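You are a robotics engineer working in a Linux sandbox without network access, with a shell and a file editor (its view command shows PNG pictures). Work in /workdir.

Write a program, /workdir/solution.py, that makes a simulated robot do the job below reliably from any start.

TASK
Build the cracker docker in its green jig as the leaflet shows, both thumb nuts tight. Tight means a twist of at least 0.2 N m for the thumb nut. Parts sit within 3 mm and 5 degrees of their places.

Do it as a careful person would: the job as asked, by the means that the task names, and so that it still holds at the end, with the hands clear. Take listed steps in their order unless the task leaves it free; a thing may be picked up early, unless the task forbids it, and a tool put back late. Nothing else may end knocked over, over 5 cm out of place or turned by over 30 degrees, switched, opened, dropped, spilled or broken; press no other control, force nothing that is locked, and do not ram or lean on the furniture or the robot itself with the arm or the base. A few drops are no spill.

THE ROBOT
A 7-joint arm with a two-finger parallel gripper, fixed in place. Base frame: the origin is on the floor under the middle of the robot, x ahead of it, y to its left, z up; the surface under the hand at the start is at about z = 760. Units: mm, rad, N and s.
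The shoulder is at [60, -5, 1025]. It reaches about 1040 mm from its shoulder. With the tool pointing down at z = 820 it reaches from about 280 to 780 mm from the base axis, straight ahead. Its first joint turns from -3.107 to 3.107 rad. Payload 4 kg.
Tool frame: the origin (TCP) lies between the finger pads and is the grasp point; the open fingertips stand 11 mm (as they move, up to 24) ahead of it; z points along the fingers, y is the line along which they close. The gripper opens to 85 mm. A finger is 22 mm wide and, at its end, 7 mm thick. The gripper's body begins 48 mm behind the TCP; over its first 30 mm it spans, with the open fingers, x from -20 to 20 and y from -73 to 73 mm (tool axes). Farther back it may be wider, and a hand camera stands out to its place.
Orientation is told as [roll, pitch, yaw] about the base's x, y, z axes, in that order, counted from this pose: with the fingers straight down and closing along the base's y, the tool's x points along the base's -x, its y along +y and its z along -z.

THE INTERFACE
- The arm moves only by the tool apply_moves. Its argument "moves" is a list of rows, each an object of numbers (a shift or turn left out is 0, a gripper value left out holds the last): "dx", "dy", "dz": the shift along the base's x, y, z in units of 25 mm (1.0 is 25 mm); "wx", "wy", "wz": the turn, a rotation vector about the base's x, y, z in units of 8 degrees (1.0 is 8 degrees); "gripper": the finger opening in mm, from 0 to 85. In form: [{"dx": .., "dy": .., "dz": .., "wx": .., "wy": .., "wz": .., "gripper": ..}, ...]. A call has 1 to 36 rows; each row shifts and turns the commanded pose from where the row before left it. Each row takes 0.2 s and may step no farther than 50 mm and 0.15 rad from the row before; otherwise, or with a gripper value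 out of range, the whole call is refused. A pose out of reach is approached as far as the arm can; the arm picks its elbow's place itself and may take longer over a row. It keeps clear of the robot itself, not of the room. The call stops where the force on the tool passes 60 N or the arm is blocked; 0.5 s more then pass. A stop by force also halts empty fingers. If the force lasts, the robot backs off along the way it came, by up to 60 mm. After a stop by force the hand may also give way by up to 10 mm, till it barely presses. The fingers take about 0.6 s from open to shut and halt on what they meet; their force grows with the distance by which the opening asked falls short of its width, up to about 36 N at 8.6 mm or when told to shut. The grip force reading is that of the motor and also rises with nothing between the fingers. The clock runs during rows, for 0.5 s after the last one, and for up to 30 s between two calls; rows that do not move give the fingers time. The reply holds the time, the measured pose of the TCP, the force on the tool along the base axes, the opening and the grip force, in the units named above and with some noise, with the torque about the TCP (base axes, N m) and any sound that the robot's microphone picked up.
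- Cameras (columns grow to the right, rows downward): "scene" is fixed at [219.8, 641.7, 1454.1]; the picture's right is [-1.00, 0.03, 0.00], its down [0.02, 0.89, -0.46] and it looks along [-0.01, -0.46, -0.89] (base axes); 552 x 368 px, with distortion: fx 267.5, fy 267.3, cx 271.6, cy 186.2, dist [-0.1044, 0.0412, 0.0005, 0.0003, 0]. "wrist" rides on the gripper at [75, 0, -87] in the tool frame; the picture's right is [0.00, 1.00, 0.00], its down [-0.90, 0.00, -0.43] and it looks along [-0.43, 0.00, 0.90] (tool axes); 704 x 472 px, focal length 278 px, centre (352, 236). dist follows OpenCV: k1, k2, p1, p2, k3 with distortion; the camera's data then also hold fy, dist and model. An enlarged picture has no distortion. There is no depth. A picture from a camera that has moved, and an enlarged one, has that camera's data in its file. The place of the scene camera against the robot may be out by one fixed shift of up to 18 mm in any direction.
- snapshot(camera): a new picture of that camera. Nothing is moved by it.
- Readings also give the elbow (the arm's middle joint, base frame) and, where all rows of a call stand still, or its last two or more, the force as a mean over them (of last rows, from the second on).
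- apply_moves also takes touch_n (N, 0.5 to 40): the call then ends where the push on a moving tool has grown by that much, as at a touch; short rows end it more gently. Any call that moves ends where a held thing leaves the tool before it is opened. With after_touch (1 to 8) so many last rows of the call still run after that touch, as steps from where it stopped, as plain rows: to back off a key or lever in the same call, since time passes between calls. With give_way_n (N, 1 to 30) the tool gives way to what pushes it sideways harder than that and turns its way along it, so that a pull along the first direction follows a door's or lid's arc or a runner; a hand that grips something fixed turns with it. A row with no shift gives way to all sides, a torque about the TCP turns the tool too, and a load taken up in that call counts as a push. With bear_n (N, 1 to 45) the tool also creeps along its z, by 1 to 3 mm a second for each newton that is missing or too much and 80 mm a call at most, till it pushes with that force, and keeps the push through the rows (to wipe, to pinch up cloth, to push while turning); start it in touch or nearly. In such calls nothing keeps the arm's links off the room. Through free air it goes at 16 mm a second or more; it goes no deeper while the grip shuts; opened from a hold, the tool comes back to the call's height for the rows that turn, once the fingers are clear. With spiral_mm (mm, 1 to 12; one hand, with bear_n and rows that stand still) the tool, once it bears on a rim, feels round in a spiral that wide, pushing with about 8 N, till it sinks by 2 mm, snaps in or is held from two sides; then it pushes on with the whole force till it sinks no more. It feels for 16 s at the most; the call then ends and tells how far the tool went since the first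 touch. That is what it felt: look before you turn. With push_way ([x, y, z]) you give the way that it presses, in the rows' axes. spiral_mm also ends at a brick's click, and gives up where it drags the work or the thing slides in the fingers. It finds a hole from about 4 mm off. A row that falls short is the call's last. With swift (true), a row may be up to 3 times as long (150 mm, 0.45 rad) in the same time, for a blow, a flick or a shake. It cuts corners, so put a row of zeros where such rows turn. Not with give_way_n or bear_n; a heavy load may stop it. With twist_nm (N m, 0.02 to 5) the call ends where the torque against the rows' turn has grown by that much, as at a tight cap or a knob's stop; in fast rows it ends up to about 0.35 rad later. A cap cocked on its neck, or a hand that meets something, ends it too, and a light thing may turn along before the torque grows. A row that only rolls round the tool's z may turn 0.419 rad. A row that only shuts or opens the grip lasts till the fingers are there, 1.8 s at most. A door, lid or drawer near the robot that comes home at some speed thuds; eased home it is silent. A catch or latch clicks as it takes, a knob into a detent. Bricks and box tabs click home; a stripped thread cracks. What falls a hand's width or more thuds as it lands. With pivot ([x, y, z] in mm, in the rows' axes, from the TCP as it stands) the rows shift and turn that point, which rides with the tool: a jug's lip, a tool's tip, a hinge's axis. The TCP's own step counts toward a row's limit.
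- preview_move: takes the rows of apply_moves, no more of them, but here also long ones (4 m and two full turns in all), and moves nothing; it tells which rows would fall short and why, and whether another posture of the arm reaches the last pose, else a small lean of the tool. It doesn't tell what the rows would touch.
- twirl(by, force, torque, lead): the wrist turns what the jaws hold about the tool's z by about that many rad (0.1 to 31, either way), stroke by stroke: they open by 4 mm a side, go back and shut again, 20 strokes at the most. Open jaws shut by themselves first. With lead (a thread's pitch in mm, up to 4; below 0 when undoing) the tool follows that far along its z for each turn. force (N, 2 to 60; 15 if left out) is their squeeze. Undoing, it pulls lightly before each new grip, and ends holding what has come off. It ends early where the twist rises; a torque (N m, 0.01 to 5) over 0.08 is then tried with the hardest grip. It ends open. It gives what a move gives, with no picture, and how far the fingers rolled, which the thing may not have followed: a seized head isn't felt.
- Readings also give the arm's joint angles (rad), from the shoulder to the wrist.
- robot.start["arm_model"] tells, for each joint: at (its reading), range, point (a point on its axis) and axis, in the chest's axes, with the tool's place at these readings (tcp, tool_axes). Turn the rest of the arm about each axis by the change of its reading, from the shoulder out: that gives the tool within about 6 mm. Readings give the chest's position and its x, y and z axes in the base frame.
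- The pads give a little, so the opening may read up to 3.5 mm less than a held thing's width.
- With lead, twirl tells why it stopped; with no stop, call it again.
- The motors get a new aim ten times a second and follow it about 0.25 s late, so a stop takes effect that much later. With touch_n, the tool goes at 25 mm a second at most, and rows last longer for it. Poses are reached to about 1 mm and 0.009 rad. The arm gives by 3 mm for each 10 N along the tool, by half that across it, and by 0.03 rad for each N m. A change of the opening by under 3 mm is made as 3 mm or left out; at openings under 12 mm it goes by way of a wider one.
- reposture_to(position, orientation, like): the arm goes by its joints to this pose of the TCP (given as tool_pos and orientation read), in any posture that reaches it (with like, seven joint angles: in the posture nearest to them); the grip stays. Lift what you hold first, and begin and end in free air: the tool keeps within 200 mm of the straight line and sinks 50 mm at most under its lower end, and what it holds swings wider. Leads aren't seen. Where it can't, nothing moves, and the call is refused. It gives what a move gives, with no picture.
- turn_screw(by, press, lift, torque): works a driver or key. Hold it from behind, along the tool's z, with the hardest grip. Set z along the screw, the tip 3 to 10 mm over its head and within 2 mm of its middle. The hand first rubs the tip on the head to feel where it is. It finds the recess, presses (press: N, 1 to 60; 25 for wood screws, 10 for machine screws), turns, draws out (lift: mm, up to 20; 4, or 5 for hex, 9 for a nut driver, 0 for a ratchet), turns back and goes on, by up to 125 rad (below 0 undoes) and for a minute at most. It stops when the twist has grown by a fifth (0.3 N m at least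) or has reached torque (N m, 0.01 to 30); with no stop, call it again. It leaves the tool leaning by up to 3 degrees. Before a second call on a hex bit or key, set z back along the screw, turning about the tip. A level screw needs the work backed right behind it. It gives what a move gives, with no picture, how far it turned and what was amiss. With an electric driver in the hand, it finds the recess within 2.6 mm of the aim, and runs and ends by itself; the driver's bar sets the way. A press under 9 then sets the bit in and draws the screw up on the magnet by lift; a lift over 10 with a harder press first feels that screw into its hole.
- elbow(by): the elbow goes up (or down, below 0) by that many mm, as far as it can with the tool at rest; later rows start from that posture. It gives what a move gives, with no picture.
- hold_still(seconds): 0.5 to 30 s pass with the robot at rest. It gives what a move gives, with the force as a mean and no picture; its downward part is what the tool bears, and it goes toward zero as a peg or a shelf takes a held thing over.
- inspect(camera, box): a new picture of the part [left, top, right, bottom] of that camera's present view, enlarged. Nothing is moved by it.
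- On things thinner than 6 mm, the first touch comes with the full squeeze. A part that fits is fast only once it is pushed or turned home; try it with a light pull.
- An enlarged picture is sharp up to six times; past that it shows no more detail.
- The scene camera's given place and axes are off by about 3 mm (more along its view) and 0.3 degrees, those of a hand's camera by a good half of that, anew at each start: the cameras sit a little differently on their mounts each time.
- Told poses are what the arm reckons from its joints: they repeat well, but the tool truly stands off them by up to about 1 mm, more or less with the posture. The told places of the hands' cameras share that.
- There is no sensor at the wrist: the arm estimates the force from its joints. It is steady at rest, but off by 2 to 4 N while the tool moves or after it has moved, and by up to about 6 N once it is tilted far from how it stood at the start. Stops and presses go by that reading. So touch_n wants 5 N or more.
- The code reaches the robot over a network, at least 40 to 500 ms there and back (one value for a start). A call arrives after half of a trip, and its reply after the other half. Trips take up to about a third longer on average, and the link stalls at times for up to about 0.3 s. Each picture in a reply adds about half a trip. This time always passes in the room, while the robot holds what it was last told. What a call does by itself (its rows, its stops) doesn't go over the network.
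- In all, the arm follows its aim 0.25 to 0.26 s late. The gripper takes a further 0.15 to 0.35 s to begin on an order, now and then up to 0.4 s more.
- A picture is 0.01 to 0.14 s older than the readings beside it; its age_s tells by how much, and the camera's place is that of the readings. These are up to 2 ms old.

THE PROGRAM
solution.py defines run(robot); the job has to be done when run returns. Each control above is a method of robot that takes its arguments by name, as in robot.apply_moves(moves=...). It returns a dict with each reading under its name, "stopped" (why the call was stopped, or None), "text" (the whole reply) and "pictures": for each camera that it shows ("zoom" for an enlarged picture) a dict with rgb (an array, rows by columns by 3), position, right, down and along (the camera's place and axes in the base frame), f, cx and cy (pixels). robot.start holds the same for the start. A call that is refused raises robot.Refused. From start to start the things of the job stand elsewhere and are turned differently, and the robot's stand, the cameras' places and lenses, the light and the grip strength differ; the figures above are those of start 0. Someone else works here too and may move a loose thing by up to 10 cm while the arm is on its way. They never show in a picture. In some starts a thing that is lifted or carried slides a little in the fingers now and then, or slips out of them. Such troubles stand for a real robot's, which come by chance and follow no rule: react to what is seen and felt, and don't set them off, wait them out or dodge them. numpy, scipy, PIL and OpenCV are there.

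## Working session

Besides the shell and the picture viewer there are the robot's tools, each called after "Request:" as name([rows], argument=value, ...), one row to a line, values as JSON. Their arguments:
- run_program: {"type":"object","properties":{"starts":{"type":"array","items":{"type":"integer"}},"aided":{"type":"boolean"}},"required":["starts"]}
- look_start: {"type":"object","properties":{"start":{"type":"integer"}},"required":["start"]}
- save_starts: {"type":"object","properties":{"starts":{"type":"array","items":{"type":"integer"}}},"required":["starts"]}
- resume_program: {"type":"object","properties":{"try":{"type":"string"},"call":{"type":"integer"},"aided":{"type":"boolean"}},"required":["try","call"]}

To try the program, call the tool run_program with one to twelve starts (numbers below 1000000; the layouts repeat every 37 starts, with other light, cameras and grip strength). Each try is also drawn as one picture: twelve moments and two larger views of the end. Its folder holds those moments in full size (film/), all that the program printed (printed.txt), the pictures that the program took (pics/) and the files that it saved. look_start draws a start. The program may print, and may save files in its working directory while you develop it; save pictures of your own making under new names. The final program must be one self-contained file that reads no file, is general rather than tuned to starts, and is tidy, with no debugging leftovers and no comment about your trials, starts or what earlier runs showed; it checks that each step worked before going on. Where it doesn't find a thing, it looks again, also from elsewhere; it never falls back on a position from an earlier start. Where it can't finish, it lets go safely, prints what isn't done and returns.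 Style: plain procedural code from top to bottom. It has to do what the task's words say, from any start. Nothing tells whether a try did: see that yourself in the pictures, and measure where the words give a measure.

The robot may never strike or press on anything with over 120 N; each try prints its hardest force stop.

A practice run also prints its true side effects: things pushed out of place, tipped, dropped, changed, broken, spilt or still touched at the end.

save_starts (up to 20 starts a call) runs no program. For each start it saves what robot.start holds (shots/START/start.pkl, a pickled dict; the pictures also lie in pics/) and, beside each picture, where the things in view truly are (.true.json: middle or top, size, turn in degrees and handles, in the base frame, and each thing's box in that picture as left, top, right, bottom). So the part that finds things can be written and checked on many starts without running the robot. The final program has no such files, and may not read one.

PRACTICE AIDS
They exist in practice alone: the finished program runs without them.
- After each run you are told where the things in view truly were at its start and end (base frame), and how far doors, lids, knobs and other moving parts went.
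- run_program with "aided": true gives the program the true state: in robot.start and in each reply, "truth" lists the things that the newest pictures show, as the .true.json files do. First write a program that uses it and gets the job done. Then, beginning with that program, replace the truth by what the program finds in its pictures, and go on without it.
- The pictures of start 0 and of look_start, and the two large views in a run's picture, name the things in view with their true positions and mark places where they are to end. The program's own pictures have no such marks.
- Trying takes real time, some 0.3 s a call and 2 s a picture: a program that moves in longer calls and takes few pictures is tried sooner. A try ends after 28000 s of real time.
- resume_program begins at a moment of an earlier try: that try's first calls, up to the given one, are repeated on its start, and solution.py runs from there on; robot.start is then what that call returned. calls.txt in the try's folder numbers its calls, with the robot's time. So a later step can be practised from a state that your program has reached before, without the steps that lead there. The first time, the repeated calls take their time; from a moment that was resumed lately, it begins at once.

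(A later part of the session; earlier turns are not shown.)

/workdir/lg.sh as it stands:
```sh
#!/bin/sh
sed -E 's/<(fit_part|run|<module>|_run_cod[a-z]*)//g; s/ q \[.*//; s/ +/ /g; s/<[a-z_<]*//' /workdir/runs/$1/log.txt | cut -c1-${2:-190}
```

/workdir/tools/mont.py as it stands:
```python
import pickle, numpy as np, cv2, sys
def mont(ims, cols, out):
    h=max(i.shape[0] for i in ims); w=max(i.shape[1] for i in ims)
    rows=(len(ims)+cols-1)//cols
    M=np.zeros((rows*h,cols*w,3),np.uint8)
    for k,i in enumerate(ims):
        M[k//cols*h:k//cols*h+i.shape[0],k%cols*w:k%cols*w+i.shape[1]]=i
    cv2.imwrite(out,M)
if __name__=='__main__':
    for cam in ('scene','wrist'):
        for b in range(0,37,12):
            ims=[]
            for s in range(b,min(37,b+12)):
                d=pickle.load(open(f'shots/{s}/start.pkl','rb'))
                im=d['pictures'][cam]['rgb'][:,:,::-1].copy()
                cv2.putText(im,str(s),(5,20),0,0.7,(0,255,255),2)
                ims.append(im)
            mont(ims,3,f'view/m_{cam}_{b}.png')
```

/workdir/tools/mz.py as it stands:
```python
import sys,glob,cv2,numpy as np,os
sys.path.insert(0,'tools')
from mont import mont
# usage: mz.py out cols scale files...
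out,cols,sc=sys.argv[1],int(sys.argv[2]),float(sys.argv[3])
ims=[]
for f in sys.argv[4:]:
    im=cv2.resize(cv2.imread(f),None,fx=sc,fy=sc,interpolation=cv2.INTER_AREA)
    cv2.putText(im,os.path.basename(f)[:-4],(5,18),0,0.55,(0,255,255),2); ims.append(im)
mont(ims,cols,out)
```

```bash
cd /workdir; cat src/1_vision.py
```

```text
"""Builds the cracker docker in its jig, guided by the wrist camera. Units: mm, rad, N."""
import cv2
import numpy as np
from scipy.spatial.transform import Rotation

UP = np.array([0.0, 0.0, 1.0])
TABLE = 760.0
TOPPLED = 0.6  # a part tilted by more has to be stood up before it is used


# ---------------------------------------------------------------- geometry

def level(angle):
    return np.array([np.cos(angle), np.sin(angle), 0.0])


def spin(angle):
    return Rotation.from_rotvec(angle * UP).as_matrix()


def yaw_of(axes):
    return np.arctan2(axes[1, 0], axes[0, 0])


def tilt_of(axes):
    return round(float(np.arccos(np.clip(axes[2, 2], -1, 1))), 3)


def wrap(angle):
    return (angle + np.pi) % (2 * np.pi) - np.pi


def apart(a, b):
    return np.hypot(a[0] - b[0], a[1] - b[1])


def placed(points, position, axes):
    return position + np.asarray(points, float)[..., :3] @ axes.T


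# ---------------------------------------------------------------- edge models
# A model is a table of edge points: x, y, z and the edge's direction, in the part's own axes.
# Its origin is the middle of the top face, or of the hole that takes the rod.

def ring(radius, z=0.0, x=0.0, count=None):
    a = np.linspace(0, 2 * np.pi, count or int(max(24, 2.5 * radius)), endpoint=False)
    return np.c_[x + radius * np.cos(a), radius * np.sin(a), z + 0 * a, -np.sin(a), np.cos(a), 0 * a]


def line(a, b, gap=2.5, trim=0.0):
    a, b = np.array(a, float), np.array(b, float)
    length = np.linalg.norm(b - a)
    way = (b - a) / length
    steps = np.linspace(trim, length - trim, max(3, int((length - 2 * trim) / gap) + 1))
    return np.c_[a + steps[:, None] * way, np.tile(way, (len(steps), 1))]


def trapezium(half_length, half_back, half_front, z=0.0, x=0.0, gap=2.5, trim=1.0):
    corners = [(x - half_length, -half_back, z), (x + half_length, -half_front, z),
               (x + half_length, half_front, z), (x - half_length, half_back, z)]
    return np.vstack([line(corners[i], corners[(i + 1) % 4], gap, trim) for i in range(4)])


def mirrored(a, b, gap=2.5):
    flip = np.array([1, -1, 1])
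    return np.vstack([line(a, b, gap), line(a * flip, b * flip, gap)])


def wall(radius, top, bottom, eye, x=0.0, rim=True):
    """What shows of an upright cylinder from eye: its two sides and the near part of its lower rim."""
    middle, far = np.array([x, 0.0, 0.0]), apart(eye, (x, 0))
    if far < radius + 0.08 * abs(eye[2]):
        return np.zeros((0, 6))
    toward, spread = np.arctan2(eye[1], eye[0] - x), np.arccos(radius / far)
    feet = [middle + radius * level(toward + way * spread) for way in (1, -1)]
    arc = ring(radius, bottom, x, 40)
    arc = arc[rim & ((arc[:, :3] - middle) @ level(toward) > radius ** 2 / far)]
    return np.vstack([line(foot + top * UP, foot + bottom * UP, (top - bottom) / 12) for foot in feet] + [arc])


AXLE, POST, STUD_TOP, STUD_LENGTH = -30.0, 30.0, 145.0, 15.0
CHEEK = trapezium(50, 23, 13.7, -0.4, -3, trim=4)
HUB = np.vstack([ring(13, -0.8), ring(12.05), ring(7.05), ring(6.4, -0.7)])
EDGES = {
    "jig": np.vstack([trapezium(85, 50, 50, -0.8, gap=4, trim=8), trapezium(52.55, 25.1, 16.4, 0, -3, 4, 2)]),
    "frame": CHEEK,
    "guide wheel": np.vstack([ring(28.25, -3.3), ring(27.25, -2.5, count=36), HUB]),
    "fluted wheel": np.vstack([ring(26.6, -3.3), HUB]),
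    "pin drum": np.vstack([ring(21.5, -0.5), ring(21, count=36), ring(6.95), ring(6.4, -0.6)]),
    "sleeve": np.vstack([ring(10.8, -0.2, count=40), ring(8.45, -0.2, count=40)]),
    "handle": np.vstack([trapezium(14.85, 14.85, 14.85, -0.3, 1, gap=2), trapezium(6.2, 6.2, 6.2, -0.3, gap=1.2),
                         mirrored((22, 9.6, -15), (86, 14.7, -15), 4), mirrored((92, 14.9, -15), (107, 14.9, -15), 4)]),
    "cheek plate": np.vstack([CHEEK, ring(4.7, -0.3, AXLE), ring(4.7, -0.3, POST)]),
    "thumb nut": np.vstack([ring(13.1, count=48), ring(4.3, -0.4, count=32)]),
    "stud": ring(3.0, count=32),
    "studs": np.vstack([ring(3.0, x=AXLE, count=32), ring(3.0, x=POST, count=32)]),
}
ROUND = ("guide wheel", "fluted wheel", "pin drum", "sleeve", "thumb nut", "stud")
# Parts that may lie on their side: the radius, top and bottom of each barrel, and the bore's rims.
BARRELS = {"sleeve": ([(11, -0.2, -49.8)], [ring(8.45, -0.2), ring(8.45, -49.8)]),
           "thumb nut": ([(13.1, 0, -10.7), (7.9, -10.7, -14.9)], [ring(4.3, -0.4), ring(4.8, -15)])}


def from_any_side(kind, eye):
    barrels, bores = BARRELS[kind]
    edges = np.vstack(bores + [ring(radius, z) for radius, *ends in barrels for z in ends]
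                      + [wall(*barrel, eye, rim=False) for barrel in barrels])
    sight = edges[:, None, :3] + (eye - edges[:, None, :3]) / np.linalg.norm(eye) * np.arange(1, 40)[:, None]
    out, z = np.hypot(sight[..., 0], sight[..., 1]), sight[..., 2]
    hidden = [(out < radius - 0.3) & (z < top) & (z > bottom) for radius, top, bottom in barrels]
    end_on = np.abs(edges[:, 3:] @ eye) > 0.85 * np.linalg.norm(eye)
    return edges[~np.any(hidden, axis=(0, 2)) & ~end_on]


def outline(kind, camera, position, axes):
    """A model with the edges added that depend on where it is seen from."""
    eye = (camera["position"] - position) @ axes
    more = []
    if kind in BARRELS and tilt_of(axes) > TOPPLED:
        return from_any_side(kind, eye)
    if kind == "frame":
        more = [wall(6, 125, 10, eye, AXLE, False), wall(6.6, 125, 10, eye, POST, False),
                EDGES["studs"] + [0, 0, STUD_TOP, 0, 0, 0]]
    elif kind == "sleeve":
        more = [wall(11, -2, -49.7, eye)]
    elif kind == "thumb nut":
        more = [wall(13.1, -2, -10.4, eye)[26:]]
    elif kind in ("stud", "studs"):
        more = [wall(3.95, -2, -7, eye, x, False)[::2] for x in ((0.0,) if kind == "stud" else (AXLE, POST))]
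    return np.vstack([EDGES[kind]] + more)


# ---------------------------------------------------------------- pictures

def project(pic, points):
    rays = np.asarray(points, float) - pic["position"]
    depth = np.maximum(rays @ pic["along"], 1.0)
    return np.stack([pic["cx"] + pic["f"] * (rays @ pic["right"]) / depth,
                     pic["cy"] + pic["f"] * (rays @ pic["down"]) / depth], -1)


def at_height(pic, point, height):
    """The point at that height which the camera sees in the same direction."""
    ray = point - pic["position"]
    return point + ray * (height - point[2]) / ray[2]


def pixel_size(pic, point):
    return max(1.0, (point - pic["position"]) @ pic["along"]) / pic["f"]


def sample(image, pixels):
    pixels = np.float32(pixels) - 0.5
    return cv2.remap(image, pixels[..., 0], pixels[..., 1], cv2.INTER_LINEAR, borderMode=cv2.BORDER_REPLICATE)


def in_view(pic, pixels, margin=2):
    rows, columns = pic["rgb"].shape[:2]
    return (pixels > margin).all(-1) & (pixels < (columns - margin, rows - margin)).all(-1)


def blurred(pic, sigma):
    return cv2.GaussianBlur(np.float32(pic["rgb"]), (0, 0), sigma)


def edge_ways(pic, middle, half, cell):
    """Lays the picture on the level plane through middle; gives each cell's edge direction, doubled."""
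    steps = np.arange(-half, half + 1) * cell
    grid = middle + np.stack([*np.meshgrid(steps, steps), np.zeros((len(steps),) * 2)], -1)
    pixels = project(pic, grid)
    flat = sample(blurred(pic, max(0.5, 0.6 * cell / pixel_size(pic, middle))), pixels)
    gx, gy = (cv2.Sobel(flat, cv2.CV_32F, *way, scale=0.125) for way in ((1, 0), (0, 1)))
    xx, yy, xy = (gx * gx).mean(2), (gy * gy).mean(2), (gx * gy).mean(2)
    weight = np.float32(in_view(pic, pixels)) / (xx + yy + (1.5 + 0.02 * flat.mean(2)) ** 2)
    return cv2.merge([(xx - yy) * weight, 2 * xy * weight])


def search(pic, edges, middle, radius, cell, turns, count=1):
    """Best matches of a model at middle's height, turned in one of these ways: a list of (score, position, axes)."""
    eye = pic["position"] - middle
    outer = int(np.linalg.norm(edges[:, :3], axis=1).max() * 1.15 / cell) + 3
    inner = int(radius / cell) + 1
    ways = edge_ways(pic, middle, inner + outer, cell)
    scores = []
    for axes in turns:
        points = np.stack([edges[:, :3], edges[:, :3] + 0.1 * edges[:, 3:]]) @ axes.T
        points, ahead = eye + (points - eye) * (eye[2] / (eye[2] - points[..., 2:]))
        cells = np.clip(np.rint(points[:, :2] / cell).astype(int) + outer, 0, 2 * outer)
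        doubled = 2 * np.arctan2(ahead[:, 1] - points[:, 1], ahead[:, 0] - points[:, 0])
        stencil = np.zeros((2 * outer + 1, 2 * outer + 1, 2), np.float32)
        np.add.at(stencil, (cells[:, 1], cells[:, 0]), -np.c_[np.cos(doubled), np.sin(doubled)] / len(edges))
        scores.append(cv2.matchTemplate(ways, cv2.GaussianBlur(stencil, (0, 0), 0.6), cv2.TM_CCORR))
    best, best_turn = np.max(scores, 0), np.argmax(scores, 0)
    found = []
    for _ in range(count):
        row, column = np.unravel_index(best.argmax(), best.shape)
        found.append((float(best[row, column]), middle + cell * np.array([column - inner, row - inner, 0]),
                      turns[best_turn[row, column]]))
        cv2.circle(best, (int(column), int(row)), int(10 / cell), -1, -1)
    return found


def fit(pic, edges, position, axes, slack):
    """Pulls a model onto the picture's edges. slack: how far it may be expected to lie from position and axes,
    along and about those axes. Gives the share of the edges that were met, the position and the axes."""
    size = pixel_size(pic, position)
    image = blurred(pic, max(0.7, 0.1 / size))
    change = np.zeros(6)
    stiffness = (4 * max(0.15 / size, 0.4) / np.asarray(slack, float)) ** 2
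    narrow = max(0.45 / size, 1.6)
    for width in np.geomspace(max(1.2 / size, 3), narrow * 1.3, 6):
        turned = Rotation.from_rotvec(change[3:]).as_matrix()
        arms = edges[:, :3] @ turned.T
        points = position + (change[:3] + arms) @ axes.T
        pixels = project(pic, points)
        along = project(pic, points + 0.1 * edges[:, 3:] @ (axes @ turned).T) - pixels
        along /= np.linalg.norm(along, axis=1, keepdims=True) + 1e-9
        normals = along[:, ::-1] * (1, -1)
        steps = np.linspace(-1.2 * width, 1.2 * width, 41)
        before, profiles, after = (sample(image, (pixels + way * along)[:, None] + steps[:, None] * normals[:, None])
                                   for way in (-0.5, 0, 0.5))
        slopes = (np.gradient(profiles, steps, axis=1) ** 2).mean(2)
        peaks = np.zeros_like(slopes)
        peaks[:, 1:-1] = slopes[:, 1:-1] * (slopes[:, 1:-1] >= np.maximum(slopes[:, :-2], slopes[:, 2:]))
        askew, grain = ((after - before) ** 2).mean(2), (0.8 + 0.008 * profiles.mean(2)) ** 2
        clarity = peaks / (peaks + 6 * askew + grain)
        best = (clarity * peaks ** 0.2 * np.exp(-0.5 * (steps / width) ** 2)).argmax(1)
        sure = clarity[np.arange(len(best)), best] * in_view(pic, pixels)
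        shifts = np.stack([((project(pic, points + 0.1 * way) - pixels) * normals).sum(1) * 10 for way in axes.T], 1)
        jacobian = np.c_[shifts, np.cross(arms, shifts)]
        step = np.zeros(6)
        for _ in range(4):
            misses = steps[best] - jacobian @ step
            weights = sure / (1 + (misses / (0.4 * width)) ** 2) ** 2
            step = np.linalg.solve(jacobian.T @ (jacobian * weights[:, None]) + np.diag(stiffness),
                                   jacobian.T @ (weights * steps[best]) - stiffness * change)
        change += step
    share = float((sure * (np.abs(misses) < narrow)).mean())
    return share, position + axes @ change[:3], axes @ Rotation.from_rotvec(change[3:]).as_matrix()


def best_fit(pic, kind, found, count, slack):
    """Fits a part's outline to the best count of these matches, and gives the best fit."""
    fits = [fit(pic, outline(kind, pic, position, axes), position, axes, slack)
            for _, position, axes in sorted(found, key=lambda item: -item[0])[:count]]
    return max(fits, key=lambda item: item[0])


def match(pic, kind, guesses, doubt, turns, slack):
    """Finds a part within doubt mm of one of the guessed positions. Gives what fit gives."""
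    found = []
    for guess in guesses:
        edges = EDGES[kind] if kind == "frame" else outline(kind, pic, guess, turns[0])
        cell = max(0.25, 1.2 * pixel_size(pic, guess), np.abs(edges[:, :2]).max() / 120)
        found += search(pic, edges, guess, doubt, cell, turns)
    return best_fit(pic, kind, found, 2, slack)


def colour_fits(pic, kind, position, axes):
    spots = {"jig": trapezium(68, 38, 38), "guide wheel": ring(20, -2.5), "fluted wheel": ring(20, -2.5),
             "pin drum": ring(16), "handle": line((30, 0, -4), (100, 0, 0)), "thumb nut": ring(9.3, -2),
             "sleeve": line((0, 0, -5), (0, 0, -45))}.get(kind)
    if spots is None:
        return True
    red, green, blue = np.median(sample(pic["rgb"], project(pic, placed(spots, position, axes))[None])[0], 0) + 1.0
    grey = max(red, green, blue) < 1.5 * min(red, green, blue) and green < 1.12 * red
    return bool({"jig": green > 1.03 * red and green > blue,
                 "guide wheel": red > 1.2 * green and red > 1.5 * blue,
                 "fluted wheel": grey,
                 "pin drum": green > 1.12 * red and green > blue,
                 "handle": red > 1.1 * blue,
                 "sleeve": grey or tilt_of(axes) < TOPPLED,
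                 "thumb nut": red > 1.2 * blue and green > 1.1 * blue or red > 250}[kind])
```

```bash
cd /workdir; for s in 21 34 12; do echo "=== $s"; ./lg.sh 033_start$s 170 | awk '/STEP 12 /{f=1} f' | grep -v "anyhow.*False" | grep -v " m[0-9]* scan\| m[0-9]* examine" | head -70; done
```

```text
=== 21
=== 34
 990.4 STEP 12 ('sleeve', 30.0, 130) [220.8 490.7 830. ] tilt 0 lean 0 turn 0 side -1 heading 72 real 2051
1028.6 m167 seen_anyhow sleeve 0.28 [224.6 492.4 829. ] d [ 1.2 0.8 -0.9] rot [-0. 0. 0.]
1028.6 take False op 32.3
1036.2 m168 anyhow sleeve 0.68 [224.1 487.9 798.7] tilt 1 True
1036.2 m169 seen_anyhow sleeve 0.68 [224.7 487.6 824. ] d [-0. 0. 0.2] rot [ 0. -0. -0.]
1036.2 STEP 12 ('sleeve', 30.0, 130) [224.6 487.6 830. ] tilt 0 lean 0 turn 0 side -1 heading 71 real 2170
1075.7 m171 seen_anyhow sleeve 0.29 [225.2 492.4 829.8] d [ 0.2 1.2 -2.4] rot [-0. 0. 0.]
1075.7 take False op 32.8
1083.5 m172 anyhow sleeve 0.65 [225.3 486.7 798.8] tilt 0 True
1083.5 m173 seen_anyhow sleeve 0.66 [225.2 486.8 825.7] d [0. 0. 1.8] rot [-0. -0. -0.]
1083.5 STEP 12 ('sleeve', 30.0, 130) [225.2 486.8 830. ] tilt 0 lean 0 turn 0 side -1 heading 71 real 2281
1121.2 m175 seen_anyhow sleeve 0.28 [225.1 492.4 829.4] d [ 0.2 2.1 -0.8] rot [ 0. 0. -0.]
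1121.2 take False op 32.8
1128.7 m176 anyhow sleeve 0.63 [225.3 486.9 799.2] tilt 1 True
1128.7 m177 seen_anyhow sleeve 0.65 [225.5 487.1 825.9] d [-0. -0. 1.7] rot [-0. -0. -0.]
1128.7 STEP 12 ('sleeve', 30.0, 130) [225.5 487. 830. ] tilt 0 lean 0 turn 0 side -1 heading 71 real 2398
1167.5 m179 seen_anyhow sleeve 0.25 [225.1 492.6 829.8] d [ 0.3 1.7 -0.1] rot [ 0. 0. -0.]
1167.5 take False op 33.3
1175.1 m183 anyhow sleeve 0.67 [225.3 486.9 799. ] tilt 0 True
1175.1 m184 seen_anyhow sleeve 0.67 [225.2 486.8 824.4] d [ 0. -0. 0.3] rot [-0. -0. 0.]
1175.1 STEP 12 ('sleeve', 30.0, 130) [225.3 486.8 830. ] tilt 0 lean 0 turn 0 side -1 heading 71 real 2536
1234.0 m186 seen_anyhow sleeve 0.30 [225. 492.6 829.8] d [0. 2.4 0.1] rot [-0. 0. -0.]
1234.0 take False op 32.8
1241.6 m187 anyhow sleeve 0.66 [226. 486. 799.8] tilt 2 True
1241.6 m188 seen_anyhow sleeve 0.66 [225.2 486.7 825.1] d [ 0. -0. 0.3] rot [ 0. 0. -0.]
1241.6 STEP 12 ('sleeve', 30.0, 130) [225.2 486.7 830. ] tilt 0 lean 0 turn 0 side -1 heading 71 real 2619
1279.8 m190 seen_anyhow sleeve 0.27 [225. 492.2 828.9] d [ 0.2 1.7 -0.9] rot [-0. 0. -0.]
1279.8 take False op 33.3
1287.5 m192 anyhow sleeve 0.65 [225.4 486.6 798.8] tilt 0 True
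1287.5 m193 seen_anyhow sleeve 0.65 [225.3 486.7 825.8] d [ 0. -0. 2.] rot [-0. -0. 0.]
1287.5 STEP 12 ('sleeve', 30.0, 130) [225.4 486.7 830. ] tilt 0 lean 0 turn 0 side -1 heading 71 real 2721
1332.2 m195 seen_anyhow sleeve 0.30 [225.1 492.6 829.7] d [ 0.1 1.9 -0.9] rot [-0. 0. 0.]
1332.2 take False op 32.3
1339.5 m200 anyhow sleeve 0.66 [225.4 486.5 799.4] tilt 1 True
1339.5 m201 seen_anyhow sleeve 0.67 [225.1 486.9 825.9] d [0. 0. 1.6] rot [-0. -0. -0.]
1339.5 STEP 12 ('sleeve', 30.0, 130) [225.1 486.9 830. ] tilt 0 lean 0 turn 0 side -1 heading 71 real 2878
1404.8 m203 seen_anyhow sleeve 0.28 [225.3 493. 832.8] d [0.2 1.7 0.6] rot [ 0. -0. -0.]
1404.8 take False op 33.3
1412.4 m206 anyhow sleeve 0.66 [225.1 487.1 798.9] tilt 0 True
1412.4 m207 seen_anyhow sleeve 0.66 [225. 486.9 825.9] d [ 0. -0. 2.] rot [-0. -0. 0.]
1412.4 STEP 12 ('sleeve', 30.0, 130) [225. 486.9 830. ] tilt 0 lean 0 turn 0 side -1 heading 71 real 2990
1462.8 m209 seen_anyhow sleeve 0.29 [225. 492.4 829.6] d [ 0.4 1.8 -0.6] rot [-0. -0. -0.]
1462.8 take False op 32.8
1470.6 m211 anyhow sleeve 0.67 [225.2 487. 798.7] tilt 0 True
1470.6 m212 seen_anyhow sleeve 0.68 [225.2 486.9 825.5] d [ 0. -0. 1.8] rot [-0. -0. -0.]
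1470.6 STEP 12 ('sleeve', 30.0, 130) [225.2 486.9 830. ] tilt 0 lean 0 turn 0 side -1 heading 71 real 3098
1513.9 m214 seen_anyhow sleeve 0.28 [225. 492.1 828.9] d [ 0.1 1.6 -0.7] rot [-0. -0. -0.]
1513.9 take False op 32.8
1521.9 m216 anyhow sleeve 0.67 [225.5 486.9 799. ] tilt 1 True
1521.9 m217 seen_anyhow sleeve 0.68 [225.2 486.9 825.9] d [ 0. -0. 1.9] rot [-0. -0. -0.]
1521.9 STEP 12 ('sleeve', 30.0, 130) [225.2 486.9 830. ] tilt 0 lean 0 turn 0 side -1 heading 71 real 3207
1563.8 m219 seen_anyhow sleeve 0.30 [225. 492.6 830.1] d [0.4 1.9 0.5] rot [-0. 0. 0.]
1563.8 take False op 32.3
1571.3 m220 anyhow sleeve 0.64 [225.2 486.9 798.8] tilt 0 True
1571.3 m221 seen_anyhow sleeve 0.66 [225.3 486.9 825.7] d [0. 0. 1.9] rot [-0. -0. -0.]
1571.3 STEP 12 ('sleeve', 30.0, 130) [225.3 486.9 830. ] tilt 0 lean 0 turn 0 side -1 heading 71 real 3284
1605.4 m223 seen_anyhow sleeve 0.28 [224.9 493. 829.6] d [-0.4 2. -0.9] rot [-0. -0. -0.]
1605.4 take False op 32.8
1613.1 m224 anyhow sleeve 0.67 [224.3 486.7 799. ] tilt 1 True
1613.1 m225 seen_anyhow sleeve 0.66 [224.9 486.5 824.2] d [-0. 0. 0.2] rot [ 0. 0. -0.]
=== 12
 918.8 STEP 12 ('sleeve', 30.0, 130) [494.2 126.2 812.4] tilt 8 lean 0 turn 0 side 1 heading -326 real 1863
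 959.5 m155 anyhow sleeve 0.81 [492.3 124.6 786.7] tilt 4 True
 959.5 m156 seen_anyhow sleeve 0.87 [494.2 126.4 813.1] d [0.8 0.7 1.5] rot [0. 0. 0.]
 964.9 m157 anyhow sleeve 0.86 [493.7 126.2 787.4] tilt 0 True
 964.9 m158 seen_anyhow sleeve 0.84 [493.7 126.2 812.5] d [0.1 0. 0.2] rot [-0. -0. -0.]
 967.2 grip 34.3 22.1
 969.9 take True op 22.1
 973.6 ! ['heard: thud'] [493.5 122.4 913.2] op 32.9 F [-0.3, -1.9, 1.5]
 975.3 grip 26.4 0.0
 975.3 DROP sleeve 95 [493.5 122.5 913.2]
1121.4 m185 anyhow sleeve 0.78 [ 46.3 398.9 774.9] tilt 90 True
1121.4 STAND sleeve [ 64. 381.2 775.1] tilt 90 {'heading': 135, 'lean': -32, 'stand': 57} cost 0.01
1210.6 take False op 32.4
1355.3 m216 anyhow sleeve 0.61 [200.1 473.8 807.1] tilt 2 True
1355.3 m217 seen_anyhow sleeve 0.61 [199.4 473.8 832.7] d [0. 0.1 0.6] rot [-0. -0. 0.]
1355.3 STEP 12 ('sleeve', 30.0, 130) [199.5 473.5 830. ] tilt 0 lean 0 turn 0 side 1 heading 74 real 3083
1458.5 m219 seen_anyhow sleeve 0.41 [199.3 472.7 830.4] d [0.3 0.8 1.6] rot [ 0. -0. -0.]
1458.5 take False op 33.1
1465.5 m226 anyhow sleeve 0.72 [198.4 468. 799.2] tilt 2 True
1465.5 m227 seen_anyhow sleeve 0.74 [199.3 467.9 824.6] d [-0. 0. 0.4] rot [-0. -0. 0.]
1465.5 STEP 12 ('sleeve', 30.0, 130) [199.2 468.1 830. ] tilt 0 lean 0 turn 0 side 1 heading 73 real 3263
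1540.6 m229 seen_anyhow sleeve 0.39 [199.3 472.1 831. ] d [-0. 1.5 2.4] rot [-0. -0. -0.]
1540.6 take False op 32.4
1547.7 m235 anyhow sleeve 0.68 [199.2 466.8 798.9] tilt 1 True
1547.7 m236 seen_anyhow sleeve 0.67 [199.5 467. 826. ] d [-0. 0. 2.1] rot [ 0. 0. -0.]
1547.7 STEP 12 ('sleeve', 30.0, 130) [199.4 467.1 830. ] tilt 0 lean 0 turn 0 side 1 heading 73 real 3397
1608.2 m238 seen_anyhow sleeve 0.40 [199.3 472. 830.1] d [ 0.9 -0.2 -1.9] rot [-0. 0. -0.]
1608.2 take False op 33.1
1615.5 m243 anyhow sleeve 0.70 [198.2 467.8 799.1] tilt 3 True
1615.5 m244 seen_anyhow sleeve 0.70 [199.4 467. 824. ] d [-0. 0. -0.] rot [ 0. -0. -0.]
1615.5 STEP 12 ('sleeve', 30.0, 130) [199.4 467.1 830. ] tilt 0 lean 0 turn 0 side 1 heading 73 real 3517
1671.1 m246 seen_anyhow sleeve 0.38 [199.4 471.6 830.9] d [ 0.4 0.5 -0. ] rot [ 0. 0. -0.]
1671.1 take False op 32.9
1678.3 m252 anyhow sleeve 0.68 [199.1 467.2 799.3] tilt 1 True
1678.3 m253 seen_anyhow sleeve 0.66 [199.2 466.9 824.3] d [-0. -0. 0.] rot [ 0. -0. -0.]
1678.3 STEP 12 ('sleeve', 30.0, 130) [199.1 467. 830. ] tilt 0 lean 0 turn 0 side 1 heading 73 real 3644
1738.2 m255 seen_anyhow sleeve 0.40 [199.4 472.7 833.7] d [-0. 1. 1.2] rot [ 0. -0. 0.]
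1738.2 take False op 33.1
1745.5 m261 anyhow sleeve 0.67 [198.8 467.5 799.1] tilt 1 True
1745.5 m262 seen_anyhow sleeve 0.69 [198.9 467. 826.2] d [-0. 0. 2.] rot [ 0. 0. -0.]
1745.5 STEP 12 ('sleeve', 30.0, 130) [198.9 467.1 830. ] tilt 0 lean 0 turn 0 side 1 heading 73 real 3778
1808.4 m264 seen_anyhow sleeve 0.39 [199.1 472. 830. ] d [0.2 0.8 0.2] rot [0. 0. 0.]
1808.4 take False op 32.9
1815.9 m269 anyhow sleeve 0.69 [198.3 467.3 798.9] tilt 2 True
1815.9 m270 seen_anyhow sleeve 0.69 [199.1 467.1 825.6] d [-0. 0. 1.7] rot [ 0. 0. -0.]
1815.9 STEP 12 ('sleeve', 30.0, 130) [199. 467.2 830. ] tilt 0 lean 0 turn 0 side 1 heading 73 real 3908
1874.1 m272 seen_anyhow sleeve 0.44 [199.3 472.7 831.4] d [0.4 1.2 0.5] rot [-0. -0. 0.]
1874.1 take False op 32.9
1881.4 m275 anyhow sleeve 0.67 [198.6 466.9 799. ] tilt 2 True
1881.4 m276 seen_anyhow sleeve 0.68 [199.3 466.8 825.7] d [-0. 0. 1.7] rot [ 0. 0. -0.]
1881.4 STEP 12 ('sleeve', 30.0, 130) [199.3 466.9 830. ] tilt 0 lean 0 turn 0 side 1 heading 73 real 4002
1930.3 m278 seen_anyhow sleeve 0.38 [198.8 472.3 830.2] d [0.3 1.9 1.2] rot [ 0. -0. -0.]
1930.3 take False op 33.1
1937.2 m284 anyhow sleeve 0.72 [199.8 466.4 799. ] tilt 1 True
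1937.2 m285 seen_anyhow sleeve 0.70 [199.4 466.7 825.8] d [-0. 0. 1.8] rot [ 0. 0. -0.]
1937.2 STEP 12 ('sleeve', 30.0, 130) [199.4 466.8 830. ] tilt 0 lean 0 turn 0 side 1 heading 73 real 4137
1999.9 m287 seen_anyhow sleeve 0.43 [199. 472.3 830.8] d [0.1 1.1 0. ] rot [ 0. -0. -0.]
1999.9 take False op 33.1
2007.2 m292 anyhow sleeve 0.69 [198.6 467. 798.9] tilt 2 True
2007.2 m293 seen_anyhow sleeve 0.70 [199.3 466.5 824.4] d [-0. 0. 0.5] rot [-0. -0. 0.]
```

```bash
cd /workdir; python tools/mz.py view/a.png 3 0.7 runs/033_start34/m167.jpg runs/033_start34/m168.jpg runs/033_start34/m169.jpg runs/033_start12/m185.jpg runs/033_start12/m216.jpg runs/033_start12/m219.jpg; for s in 21; do echo "=== $s"; ./lg.sh 033_start$s 170 | grep -n "STEP\|STAND\|DROP\|take\|set_down" | tail -50; done; cat runs/033_start21/printed.txt | tail; ./lg.sh 033_start34 170 | grep -n "STEP\|STAND\|DROP\|take\|set_down" | sed -n 20,50p
```

```text
=== 21
106: 236.5 take True op 46.7
109: 242.0 DROP pin drum 135 [135.5 647.1 924.7]
111: 248.3 STEP 4 ('pin drum', -30.0, 60) [ 8.4 639.9 784. ] tilt 0 lean 30 turn 0 side -1 heading 135 real 436
117: 267.0 take True op 46.7
125: 291.6 STEP 5 ('fluted wheel', -30.0, 70) [ 69.6 581.3 790. ] tilt 0 lean 30 turn 0 side -1 heading 49 real 512
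129: 308.9 take True op 53.7
143: 334.2 STEP 6 ('pin drum', -30.0, 90) [126. 525.3 784. ] tilt 0 lean 30 turn 0 side -1 heading 43 real 585
146: 342.6 take False op 60.8
148: 349.5 STEP 6 ('pin drum', -30.0, 90) [123.8 650.8 783.4] tilt 6 lean 30 turn 0 side -1 heading -223 real 610
154: 368.3 take True op 47.5
162: 391.3 STEP 7 ('fluted wheel', -30.0, 100) [421.7 309. 790. ] tilt 0 lean 30 turn 0 side -1 heading 81 real 681
166: 409.4 take True op 54.0
168: 414.5 DROP fluted wheel 55 [427.7 304.9 844.4]
170: 421.6 STEP 7 ('fluted wheel', -30.0, 100) [440. 326. 781.5] tilt 20 lean 30 turn 0 side -1 heading -267 real 724
174: 440.5 take True op 53.7
182: 462.1 STEP 8 ('pin drum', -30.0, 120) [131.5 578. 782.1] tilt 17 lean 30 turn 0 side -1 heading 237 real 779
190: 485.4 take False op 47.2
207: 522.6 STEP 9 ('guide wheel', -30.0, 130) [198.6 600. 783. ] tilt 0 lean 30 turn 0 side -1 heading 37 real 897
211: 540.1 take True op 55.1
219: 558.5 STEP 10 ('sleeve', 30.0, 50) [405.6 211.8 814. ] tilt 0 lean 0 turn 180 side 1 heading 31 real 981
223: 575.9 take True op 21.3
226: 581.2 DROP sleeve 135 [408.9 219.7 953. ]
243: 587.4 STEP 10 ('sleeve', 30.0, 50) [359.3 257.9 810. ] tilt 0 lean 0 turn 180 side 1 heading 41 real 1376
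249: 723.5 take True op 21.9
257: 745.1 STEP 11 ('handle', 30.0, 80) [491.3 237. 790. ] tilt 0 lean 0 turn 0 side -1 heading 0 real 1472
261: 764.6 take True op 30.0
271: 807.6 STAND sleeve [ 79.7 396.7 775.6] tilt 90 {'heading': 135, 'lean': -32, 'stand': 57} cost 0.01
273: 843.5 take False op 32.4
293: 983.9 STAND sleeve [ 62.7 379.7 776.2] tilt 90 {'heading': 135, 'lean': -32, 'stand': 57} cost 0.01
295:1030.2 take False op 32.7
314:1171.2 STAND sleeve [ 43.8 431.3 775.5] tilt 90 {'heading': 135, 'lean': -32, 'stand': 57} cost 0.01
316:1210.6 take False op 33.2
334:1351.7 STAND sleeve [ 44.9 432.2 775.9] tilt 90 {'heading': 135, 'lean': -32, 'stand': 57} cost 0.01
336:1383.7 take False op 32.7
355:1512.0 STAND sleeve [ 43.4 431.8 775.7] tilt 90 {'heading': 135, 'lean': -32, 'stand': 57} cost 0.01
357:1547.4 take False op 32.4
376:1666.8 STAND sleeve [ 79.8 396.6 775.5] tilt 90 {'heading': 135, 'lean': -32, 'stand': 57} cost 0.01
378:1702.6 take False op 32.4
397:1829.8 STAND sleeve [ 27.1 414.5 776.3] tilt 90 {'heading': 135, 'lean': -32, 'stand': 57} cost 0.01
399:1865.4 take False op 33.2
419:1989.2 STAND sleeve [ 27.2 414.7 775.7] tilt 90 {'heading': 135, 'lean': -32, 'stand': 57} cost 0.01
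421:2030.1 take False op 32.4
440:2153.8 STAND sleeve [ 81.1 398.3 777. ] tilt 90 {'heading': 135, 'lean': -32, 'stand': 57} cost 0.01
442:2189.2 take False op 33.2
461:2313.3 STAND sleeve [ 43.8 431.7 775.3] tilt 90 {'heading': 135, 'lean': -32, 'stand': 57} cost 0.01
463:2354.9 take False op 32.4
482:2482.6 STAND sleeve [ 29.2 418.1 782. ] tilt 83 {'heading': 133, 'lean': -32, 'stand': 51} cost 0.01
484:2517.7 take False op 33.2
503:2639.7 STAND sleeve [ 27. 413.9 775.5] tilt 90 {'heading': 135, 'lean': -32, 'stand': 57} cost 0.01
505:2679.2 take False op 32.4
Not finished: the sleeve can't be put in its place. Parts not fitted: ['sleeve', 'cheek plate', 'thumb nut', 'thumb nut']
151: 406.8 take True op 51.5
159: 430.7 STEP 6 ('pin drum', -30.0, 90) [276.7 424.5 780. ] tilt 0 lean 30 turn 0 side 1 heading 23 real 685
165: 449.4 take True op 46.7
173: 471.1 STEP 7 ('fluted wheel', -30.0, 100) [223.3 487.8 783. ] tilt 0 lean 30 turn 0 side 1 heading 111 real 744
177: 492.0 take True op 54.1
185: 514.9 STEP 8 ('pin drum', -30.0, 120) [198.6 682. 783.6] tilt 10 lean 30 turn 0 side 1 heading 141 real 810
191: 536.2 take True op 47.2
199: 559.1 STEP 9 ('guide wheel', -30.0, 130) [105.3 625.2 779.8] tilt 23 lean 30 turn 0 side 1 heading -214 real 910
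203: 580.2 take True op 56.0
211: 603.0 STEP 10 ('sleeve', 30.0, 50) [554.5 133. 810. ] tilt 0 lean 0 turn 0 side -1 heading 15 real 998
215: 621.9 take True op 21.6
217: 627.4 DROP sleeve 55 [556.9 128.6 873.8]
224: 634.1 STEP 10 ('sleeve', 30.0, 50) [509.9 179.8 814. ] tilt 0 lean 0 turn 0 side -1 heading 22 real 1232
230: 719.7 take True op 21.1
238: 742.3 STAND sleeve [533.2 158.6 771.8] tilt 90 {'heading': 67, 'lean': -32, 'stand': 57} cost 0.01
242: 762.7 take True op 22.1
244: 782.5 set_down None op 32.8
263: 789.8 STEP 11 ('handle', 30.0, 80) [639.6 160.3 790. ] tilt 0 lean 0 turn 0 side -1 heading 0 real 1847
268: 944.3 take True op 30.1
280: 990.4 STEP 12 ('sleeve', 30.0, 130) [220.8 490.7 830. ] tilt 0 lean 0 turn 0 side -1 heading 72 real 2051
283:1028.6 take False op 32.3
286:1036.2 STEP 12 ('sleeve', 30.0, 130) [224.6 487.6 830. ] tilt 0 lean 0 turn 0 side -1 heading 71 real 2170
289:1075.7 take False op 32.8
292:1083.5 STEP 12 ('sleeve', 30.0, 130) [225.2 486.8 830. ] tilt 0 lean 0 turn 0 side -1 heading 71 real 2281
295:1121.2 take False op 32.8
298:1128.7 STEP 12 ('sleeve', 30.0, 130) [225.5 487. 830. ] tilt 0 lean 0 turn 0 side -1 heading 71 real 2398
301:1167.5 take False op 33.3
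307:1175.1 STEP 12 ('sleeve', 30.0, 130) [225.3 486.8 830. ] tilt 0 lean 0 turn 0 side -1 heading 71 real 2536
310:1234.0 take False op 32.8
313:1241.6 STEP 12 ('sleeve', 30.0, 130) [225.2 486.7 830. ] tilt 0 lean 0 turn 0 side -1 heading 71 real 2619
316:1279.8 take False op 33.3
```

View /workdir/view/a.png

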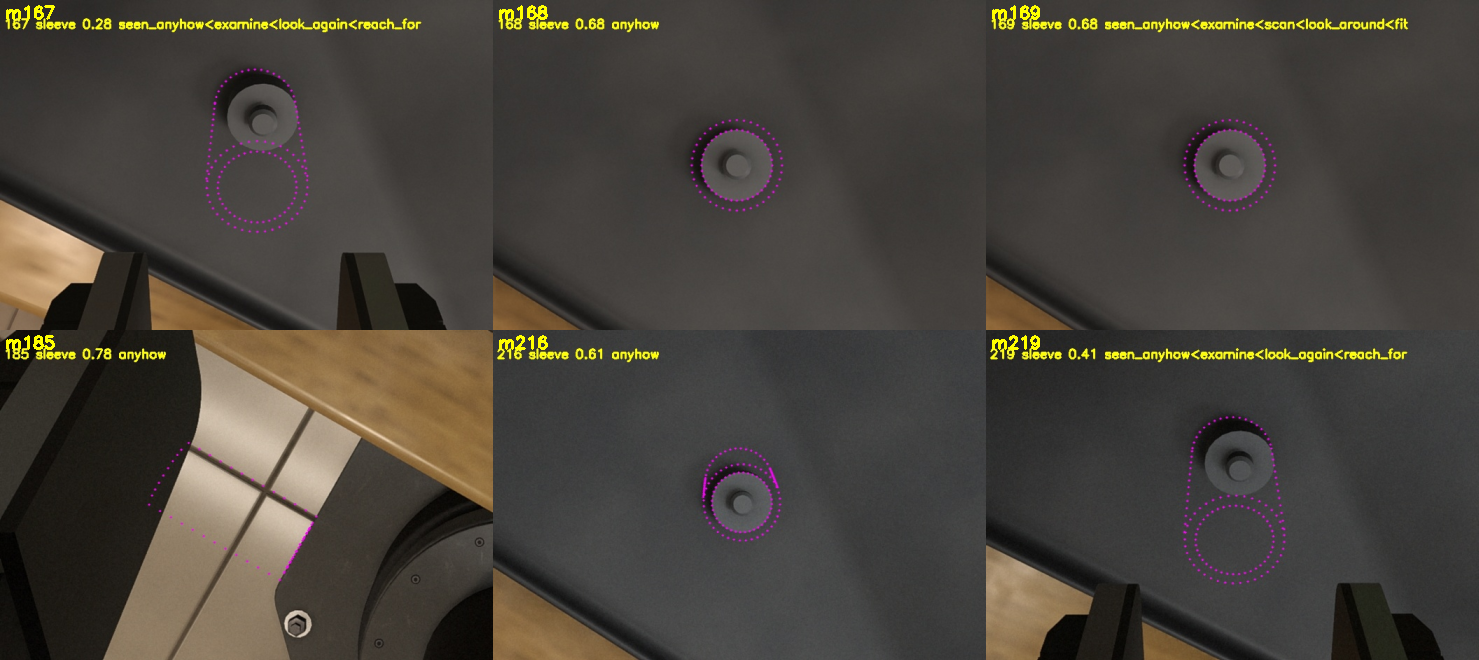

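```bash
cd /workdir; echo 12; ./lg.sh 033_start12 150 | awk '/DROP sleeve 95/{f=1} f' | head -62; echo 21;  ./lg.sh 033_start21 150 | sed -n 226,293p | grep anyhow; echo 34; ./lg.sh 033_start34 150 | sed -n 244,282p
```

```text
12
 576.5 DROP sleeve 95 [457.5 166.5 913.6]
 583.0 m118 anyhow sleeve 0.50 [578.4 28.1 782.1] tilt 86 False
 583.0 m119 anyhow sleeve 0.63 [583.4 392.6 775.9] tilt 86 False
 583.0 m120 anyhow sleeve 0.70 [688.9 106.3 777.8] tilt 75 False
 583.0 m121 anyhow sleeve 0.65 [608.9 -12.8 778.8] tilt 75 False
 583.0 m122 anyhow sleeve 0.62 [504.7 132.1 777.3] tilt 91 False
 583.0 m123 anyhow sleeve 0.61 [252.8 351.1 781.1] tilt 81 False
 583.0 m124 anyhow sleeve 0.89 [502.7 155.5 772. ] tilt 88 True
 583.0 STEP 10 ('sleeve', 30.0, 50) [494.6 118.6 814. ] tilt 0 lean 0 turn 0 side 1 heading 15 real 1173
 657.9 m125 anyhow sleeve 0.91 [497.3 123.1 788.8] tilt 1 True
 657.9 m126 seen_anyhow sleeve 0.92 [497. 123. 812.5] d [-0.6 -0.1 -1.3] rot [ 0. 0. -0.]
 663.2 m127 anyhow sleeve 0.87 [497.2 122.7 788.5] tilt 0 True
 663.2 m128 seen_anyhow sleeve 0.89 [496.8 122.6 812.9] d [-0.5 -0.1 -0.6] rot [0. 0. 0.]
 665.6 grip 34.1 22.1
 668.2 take True op 22.1
 673.8 m129 measure_site studs 0.92 [385.2 318. 925. ] d [ 0.8 0.1 -0.2] rot [ 0. -0. 0.1]
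 673.8 m130 measure_held sleeve 0.83 [340.3 319.2 998.6] d [-0.4 -1.3 -1.3] rot [ 0.1 -0.6 0. ]
 677.2 bring_over True op 21.2
 678.7 lower 198.0 got 198.5 mouth [-0.2 -0.6 -0. ] F [-1.2, -1.9, 0.3] op 21.2
 680.3 lower 183.0 got 182.4 mouth [ 0. 1.2 -0. ] F [0.2, 1.1, 1.6] op 21.2
 684.8 lower 96.2 got 96.0 mouth [ 0.1 0.3 -0. ] F [0.7, -1.4, 2.1] op 21.2
 690.2 m131 is_seated sleeve 0.78 [400.4 342.9 829.5] d [-0.2 -0.9 -0.5] rot [ 0.2 0.4 -0. ]
 690.2 STAND sleeve [478.2 160.6 772.7] tilt 88 {'heading': 348, 'lean': -32, 'stand': 57} cost 0.01
 698.8 m132 anyhow sleeve 0.91 [502.3 155.7 773.7] tilt 90 True
 704.3 m133 anyhow sleeve 0.71 [499.5 155.8 773.3] tilt 89 False
 704.3 take False op 33.1
 713.8 m134 anyhow sleeve 0.54 [604.4 38.5 783.2] tilt 83 False
 713.8 m135 anyhow sleeve 0.65 [341.7 38.9 776.2] tilt 90 False
 713.8 m136 anyhow sleeve 0.63 [328.7 422.1 774. ] tilt 90 False
 713.8 m137 anyhow sleeve 0.73 [667.7 125.6 778.1] tilt 74 False
 713.8 m138 anyhow sleeve 0.49 [652.9 412.3 790.1] tilt 4 False
 713.8 m139 seen_anyhow sleeve 0.43 [653.1 413.9 810.4] d [-0. 3.3 -4.6] rot [ 0. 0. -0.]
 713.8 m140 anyhow sleeve 0.64 [676.9 117.1 772.2] tilt 82 False
 713.8 m141 anyhow sleeve 0.52 [607.3 -11.4 776. ] tilt 89 False
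 713.8 m142 anyhow sleeve 0.56 [492. 0.4 773.7] tilt 86 False
 713.8 m143 anyhow sleeve 0.54 [508.5 -34.9 780.5] tilt 76 False
 713.8 m144 anyhow sleeve 0.60 [406.2 65. 779.8] tilt 74 False
 713.8 m145 anyhow sleeve 0.54 [580. 389.3 779.8] tilt 76 False
 713.8 m146 anyhow sleeve 0.84 [502.1 155.3 772.5] tilt 90 True
 713.8 BLOCKED handle [583.3 146.4 790. ]
 713.8 STEP 11 ('handle', 30.0, 80) [583.3 146.4 790. ] tilt 0 lean 0 turn 0 side 1 heading 0 real 1584
 822.8 m147 examine handle 0.91 [581.4 152.4 792.9] d [-1.8 5.9 2.9] rot [-0. 0. -0.2]
 827.9 m148 examine handle 0.87 [581.9 152. 793.5] d [-0.1 0.1 -0.5] rot [-0. 0. -0.]
 830.0 grip 33.6 29.9
 832.6 take True op 29.9
 839.4 m149 measure_site studs 0.92 [385.3 318.2 925.1] d [0.1 0.1 0.2] rot [-0. 0. 0.1]
 839.4 m150 measure_held handle 0.81 [342.4 320.2 979.6] d [-0.1 -0.8 -0.9] rot [ 0. 0.2 -0.1]
 842.7 bring_over True op 29.9
 844.2 lower 178.0 got 178.4 mouth [ 0.6 -0. -0. ] F [-0.7, -0.3, 1.8] op 29.9
 845.9 lower 163.0 got 162.8 mouth [ 0. -0. -0.] F [-1.2, 0.2, 1.1] op 29.9
 849.5 lower 93.4 got 93.3 mouth [ 0.1 0.6 -0. ] F [-0.9, -2.8, 1.3] op 29.9
 869.4 press_home True op 42.3
 869.4 m151 is_seated handle 0.82 [401.2 343.3 858.5] d [ 0.5 -0.6 -1.6] rot [0.1 0.2 0.2]
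 869.4 STAND sleeve [526.7 150.7 772.5] tilt 90 {'heading': -11, 'lean': -32, 'stand': 57} cost 0.01
 878.3 m152 anyhow sleeve 0.91 [502.1 155.5 773.7] tilt 90 True
 883.9 m153 anyhow sleeve 0.93 [501.7 155.7 773.8] tilt 90 True
 886.3 grip 33.9 22.1
 889.0 take True op 22.1
 904.0 ! ['stopped in row 10: TOUCH; the commanded pose now lies on the'] [495.5 109.4 811.9] op 22.1 F [0.7, -2.1, 0.6]
 911.9 set_down None op 32.9
 918.8 m154 anyhow sleeve 0.79 [491.5 124.3 787.6] tilt 8 True
 918.8 STEP 12 ('sleeve', 30.0, 130) [494.2 126.2 812.4] tilt 8 lean 0 turn 0 side 1 heading -326 real 1863
21
 587.4 m115 anyhow sleeve 0.62 [508.1 455.5 779.6] tilt 75 False
 587.4 m116 anyhow sleeve 0.59 [377.4 268. 774.9] tilt 88 False
 587.4 m117 anyhow sleeve 0.60 [515.3 72.2 780.8] tilt 79 False
 587.4 m118 anyhow sleeve 0.57 [516.6 447.4 779.1] tilt 76 False
 587.4 m119 anyhow sleeve 0.58 [576.2 209.5 780.3] tilt 77 False
 587.4 m120 anyhow sleeve 0.55 [559.1 225.1 779.4] tilt 76 False
 587.4 m121 anyhow sleeve 0.57 [401.6 47.5 780.9] tilt 75 False
 587.4 m122 anyhow sleeve 0.60 [252.9 287.4 780.6] tilt 75 False
 587.4 m123 anyhow sleeve 0.54 [403.9 92.7 779.6] tilt 77 False
 587.4 m124 anyhow sleeve 0.54 [441.4 43.5 778.6] tilt 76 False
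 587.4 m125 anyhow sleeve 0.55 [267.7 296.1 777.6] tilt 69 False
 587.4 m126 anyhow sleeve 0.53 [606.1 375.1 782.9] tilt 85 False
 587.4 m127 anyhow sleeve 0.52 [626.1 377.4 778.3] tilt 69 False
 587.4 m128 anyhow sleeve 0.57 [150.9 242.4 774.6] tilt 91 False
 587.4 m129 anyhow sleeve 0.53 [509.1 88. 781.1] tilt 82 False
 587.4 m130 anyhow sleeve 0.54 [222.4 283.2 771.5] tilt 79 False
 714.2 m131 anyhow sleeve 0.88 [362.1 260.1 788.6] tilt 1 True
 714.2 m132 seen_anyhow sleeve 0.89 [361.9 259.9 812.8] d [-0.3 -0.3 -0.7] rot [-0. 0. 0.]
 719.0 m133 anyhow sleeve 0.83 [361.5 260. 788. ] tilt 0 True
 719.0 m134 seen_anyhow sleeve 0.86 [361.8 260.2 813.4] d [0.3 0. 0.4] rot [-0. 0. 0.]
 807.6 m143 anyhow sleeve 0.78 [ 62. 414.4 775.6] tilt 90 True
 843.5 m144 anyhow sleeve 0.41 [ 59.5 417.9 775.7] tilt 86 False
 852.9 m145 anyhow sleeve 0.54 [-18.7 377.9 781.5] tilt 79 False
 852.9 m146 anyhow sleeve 0.54 [-42.6 244.9 774.7] tilt 90 False
 852.9 m147 anyhow sleeve 0.33 [-64.1 258.2 781.6] tilt 79 False
 852.9 m148 anyhow sleeve 0.58 [173.1 361.4 775. ] tilt 87 False
 852.9 m149 anyhow sleeve 0.66 [ 83.8 278.7 777.6] tilt 92 False
 852.9 m150 anyhow sleeve 0.56 [-83.2 351. 772. ] tilt 80 False
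 852.9 m151 anyhow sleeve 0.56 [181.3 358.8 772.7] tilt 81 False
 852.9 m152 anyhow sleeve 0.75 [108.3 356.3 773.5] tilt 88 False
 852.9 m153 anyhow sleeve 0.55 [235.6 609.5 779.8] tilt 78 False
 852.9 m154 anyhow sleeve 0.57 [118.4 243.5 776.3] tilt 90 False
 852.9 m155 anyhow sleeve 0.54 [ 89.8 372.7 780.7] tilt 75 False
 852.9 m156 anyhow sleeve 0.55 [151.9 382.8 773.7] tilt 87 False
 852.9 m157 anyhow sleeve 0.40 [-35.3 255.9 780.5] tilt 78 False
 852.9 m158 anyhow sleeve 0.54 [181.4 344.1 776.5] tilt 92 False
 852.9 m159 anyhow sleeve 0.66 [-47.6 354.4 775.7] tilt 88 False
 852.9 m160 anyhow sleeve 0.55 [209.2 582.3 779.1] tilt 78 False
 983.9 m161 anyhow sleeve 0.77 [ 63.4 415.6 775. ] tilt 90 False
 983.9 m162 anyhow sleeve 0.61 [ 85. 386.5 780.4] tilt 78 False
 983.9 m163 anyhow sleeve 0.79 [ 45. 397.4 776.3] tilt 90 True
34
 782.5 set_down None op 32.8
 789.8 m141 anyhow sleeve 0.58 [885.9 34.6 771.9] tilt 79 False
 789.8 m142 anyhow sleeve 0.61 [771.5 347.9 776.7] tilt 92 False
 789.8 m143 anyhow sleeve 0.58 [885.7 34.1 772.7] tilt 81 False
 789.8 m144 anyhow sleeve 0.66 [596.2 -7.9 780.8] tilt 79 False
 789.8 m145 anyhow sleeve 0.68 [726.3 130.7 777.6] tilt 76 False
 789.8 m146 anyhow sleeve 0.66 [580.3 8.1 780.3] tilt 79 False
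 789.8 m147 anyhow sleeve 0.55 [667.3 -7.9 779.4] tilt 76 False
 789.8 m148 anyhow sleeve 0.66 [742. 113.8 776.1] tilt 82 False
 789.8 m149 anyhow sleeve 0.61 [385.9 -22.4 779.4] tilt 70 False
 789.8 m150 anyhow sleeve 0.50 [605.1 -41.1 778.3] tilt 72 False
 789.8 m151 anyhow sleeve 0.67 [788.5 257.1 780.5] tilt 79 False
 789.8 m152 anyhow sleeve 0.46 [645.7 389. 778.4] tilt 74 False
 789.8 m153 anyhow sleeve 0.53 [771.8 192.3 779.6] tilt 77 False
 789.8 m154 anyhow sleeve 0.40 [713.4 406.4 790.2] tilt 5 False
 789.8 m155 seen_anyhow sleeve 0.36 [715.4 405.5 815.6] d [-0. -0.2 0.5] rot [0. 0. 0.]
 789.8 m156 anyhow sleeve 0.51 [443.7 90.4 777.5] tilt 72 False
 789.8 m157 anyhow sleeve 0.53 [761.5 344.4 776.1] tilt 88 False
 789.8 BLOCKED handle [639.6 160.3 790. ]
 789.8 STEP 11 ('handle', 30.0, 80) [639.6 160.3 790. ] tilt 0 lean 0 turn 0 side -1 heading 0 real 1847
 931.7 m158 examine handle 0.92 [641.9 162. 792.1] d [2.2 1.8 2.1] rot [-0. 0. -1.8]
 937.2 ! ['stopped in row 10: TOUCH; the commanded pose now lies on the'] [644.4 162.1 806.5] op 42.4 F [2.5, 0.0, 2.0]
 939.2 m159 examine handle 0.91 [642.2 161.7 792.8] d [-0.4 0.4 -1.2] rot [-0. 0. -0.1]
 941.5 grip 28.1 30.1
 944.3 take True op 30.1
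 950.1 m160 measure_site studs 0.85 [437.2 336.3 925. ] d [ 0.1 0.1 -0.1] rot [ 0. -0. 0.]
 950.1 m161 measure_held handle 0.86 [418.6 295.5 979.1] d [-1.5 0.1 -0.8] rot [ 0. 0.7 -0.4]
 953.8 bring_over True op 30.1
 955.4 lower 178.0 got 177.5 mouth [-0.2 0.3 -0. ] F [2.0, -0.1, 0.7] op 30.1
 957.0 lower 163.0 got 163.5 mouth [-0.1 0.5 -0. ] F [1.1, -0.2, 1.3] op 30.1
 961.1 lower 87.6 got 88.4 mouth [ 0.3 -0.3 -0. ] F [0.4, 2.0, -0.4] op 30.1
 981.8 press_home True op 42.4
 981.8 m162 is_seated handle 0.80 [467.2 337.8 858.7] d [ 0.1 -0.7 -1.3] rot [0.1 0.7 0. ]
 990.4 m163 anyhow sleeve 0.59 [ 22.3 473.1 772.6] tilt 82 False
 990.4 m164 anyhow sleeve 0.54 [220.1 492.7 805.7] tilt 5 False
 990.4 m165 seen_anyhow sleeve 0.67 [220.6 490.8 832.6] d [-0.1 0.1 2. ] rot [-0. -0. -0.]
 990.4 STEP 12 ('sleeve', 30.0, 130) [220.8 490.7 830. ] tilt 0 lean 0 turn 0 side -1 heading 72 real 2051
1028.6 m166 anyhow sleeve 0.29 [224.1 492.1 805. ] tilt 2 False
1028.6 m167 seen_anyhow sleeve 0.28 [224.6 492.4 829. ] d [ 1.2 0.8 -0.9] rot [-0. 0. 0.]
```

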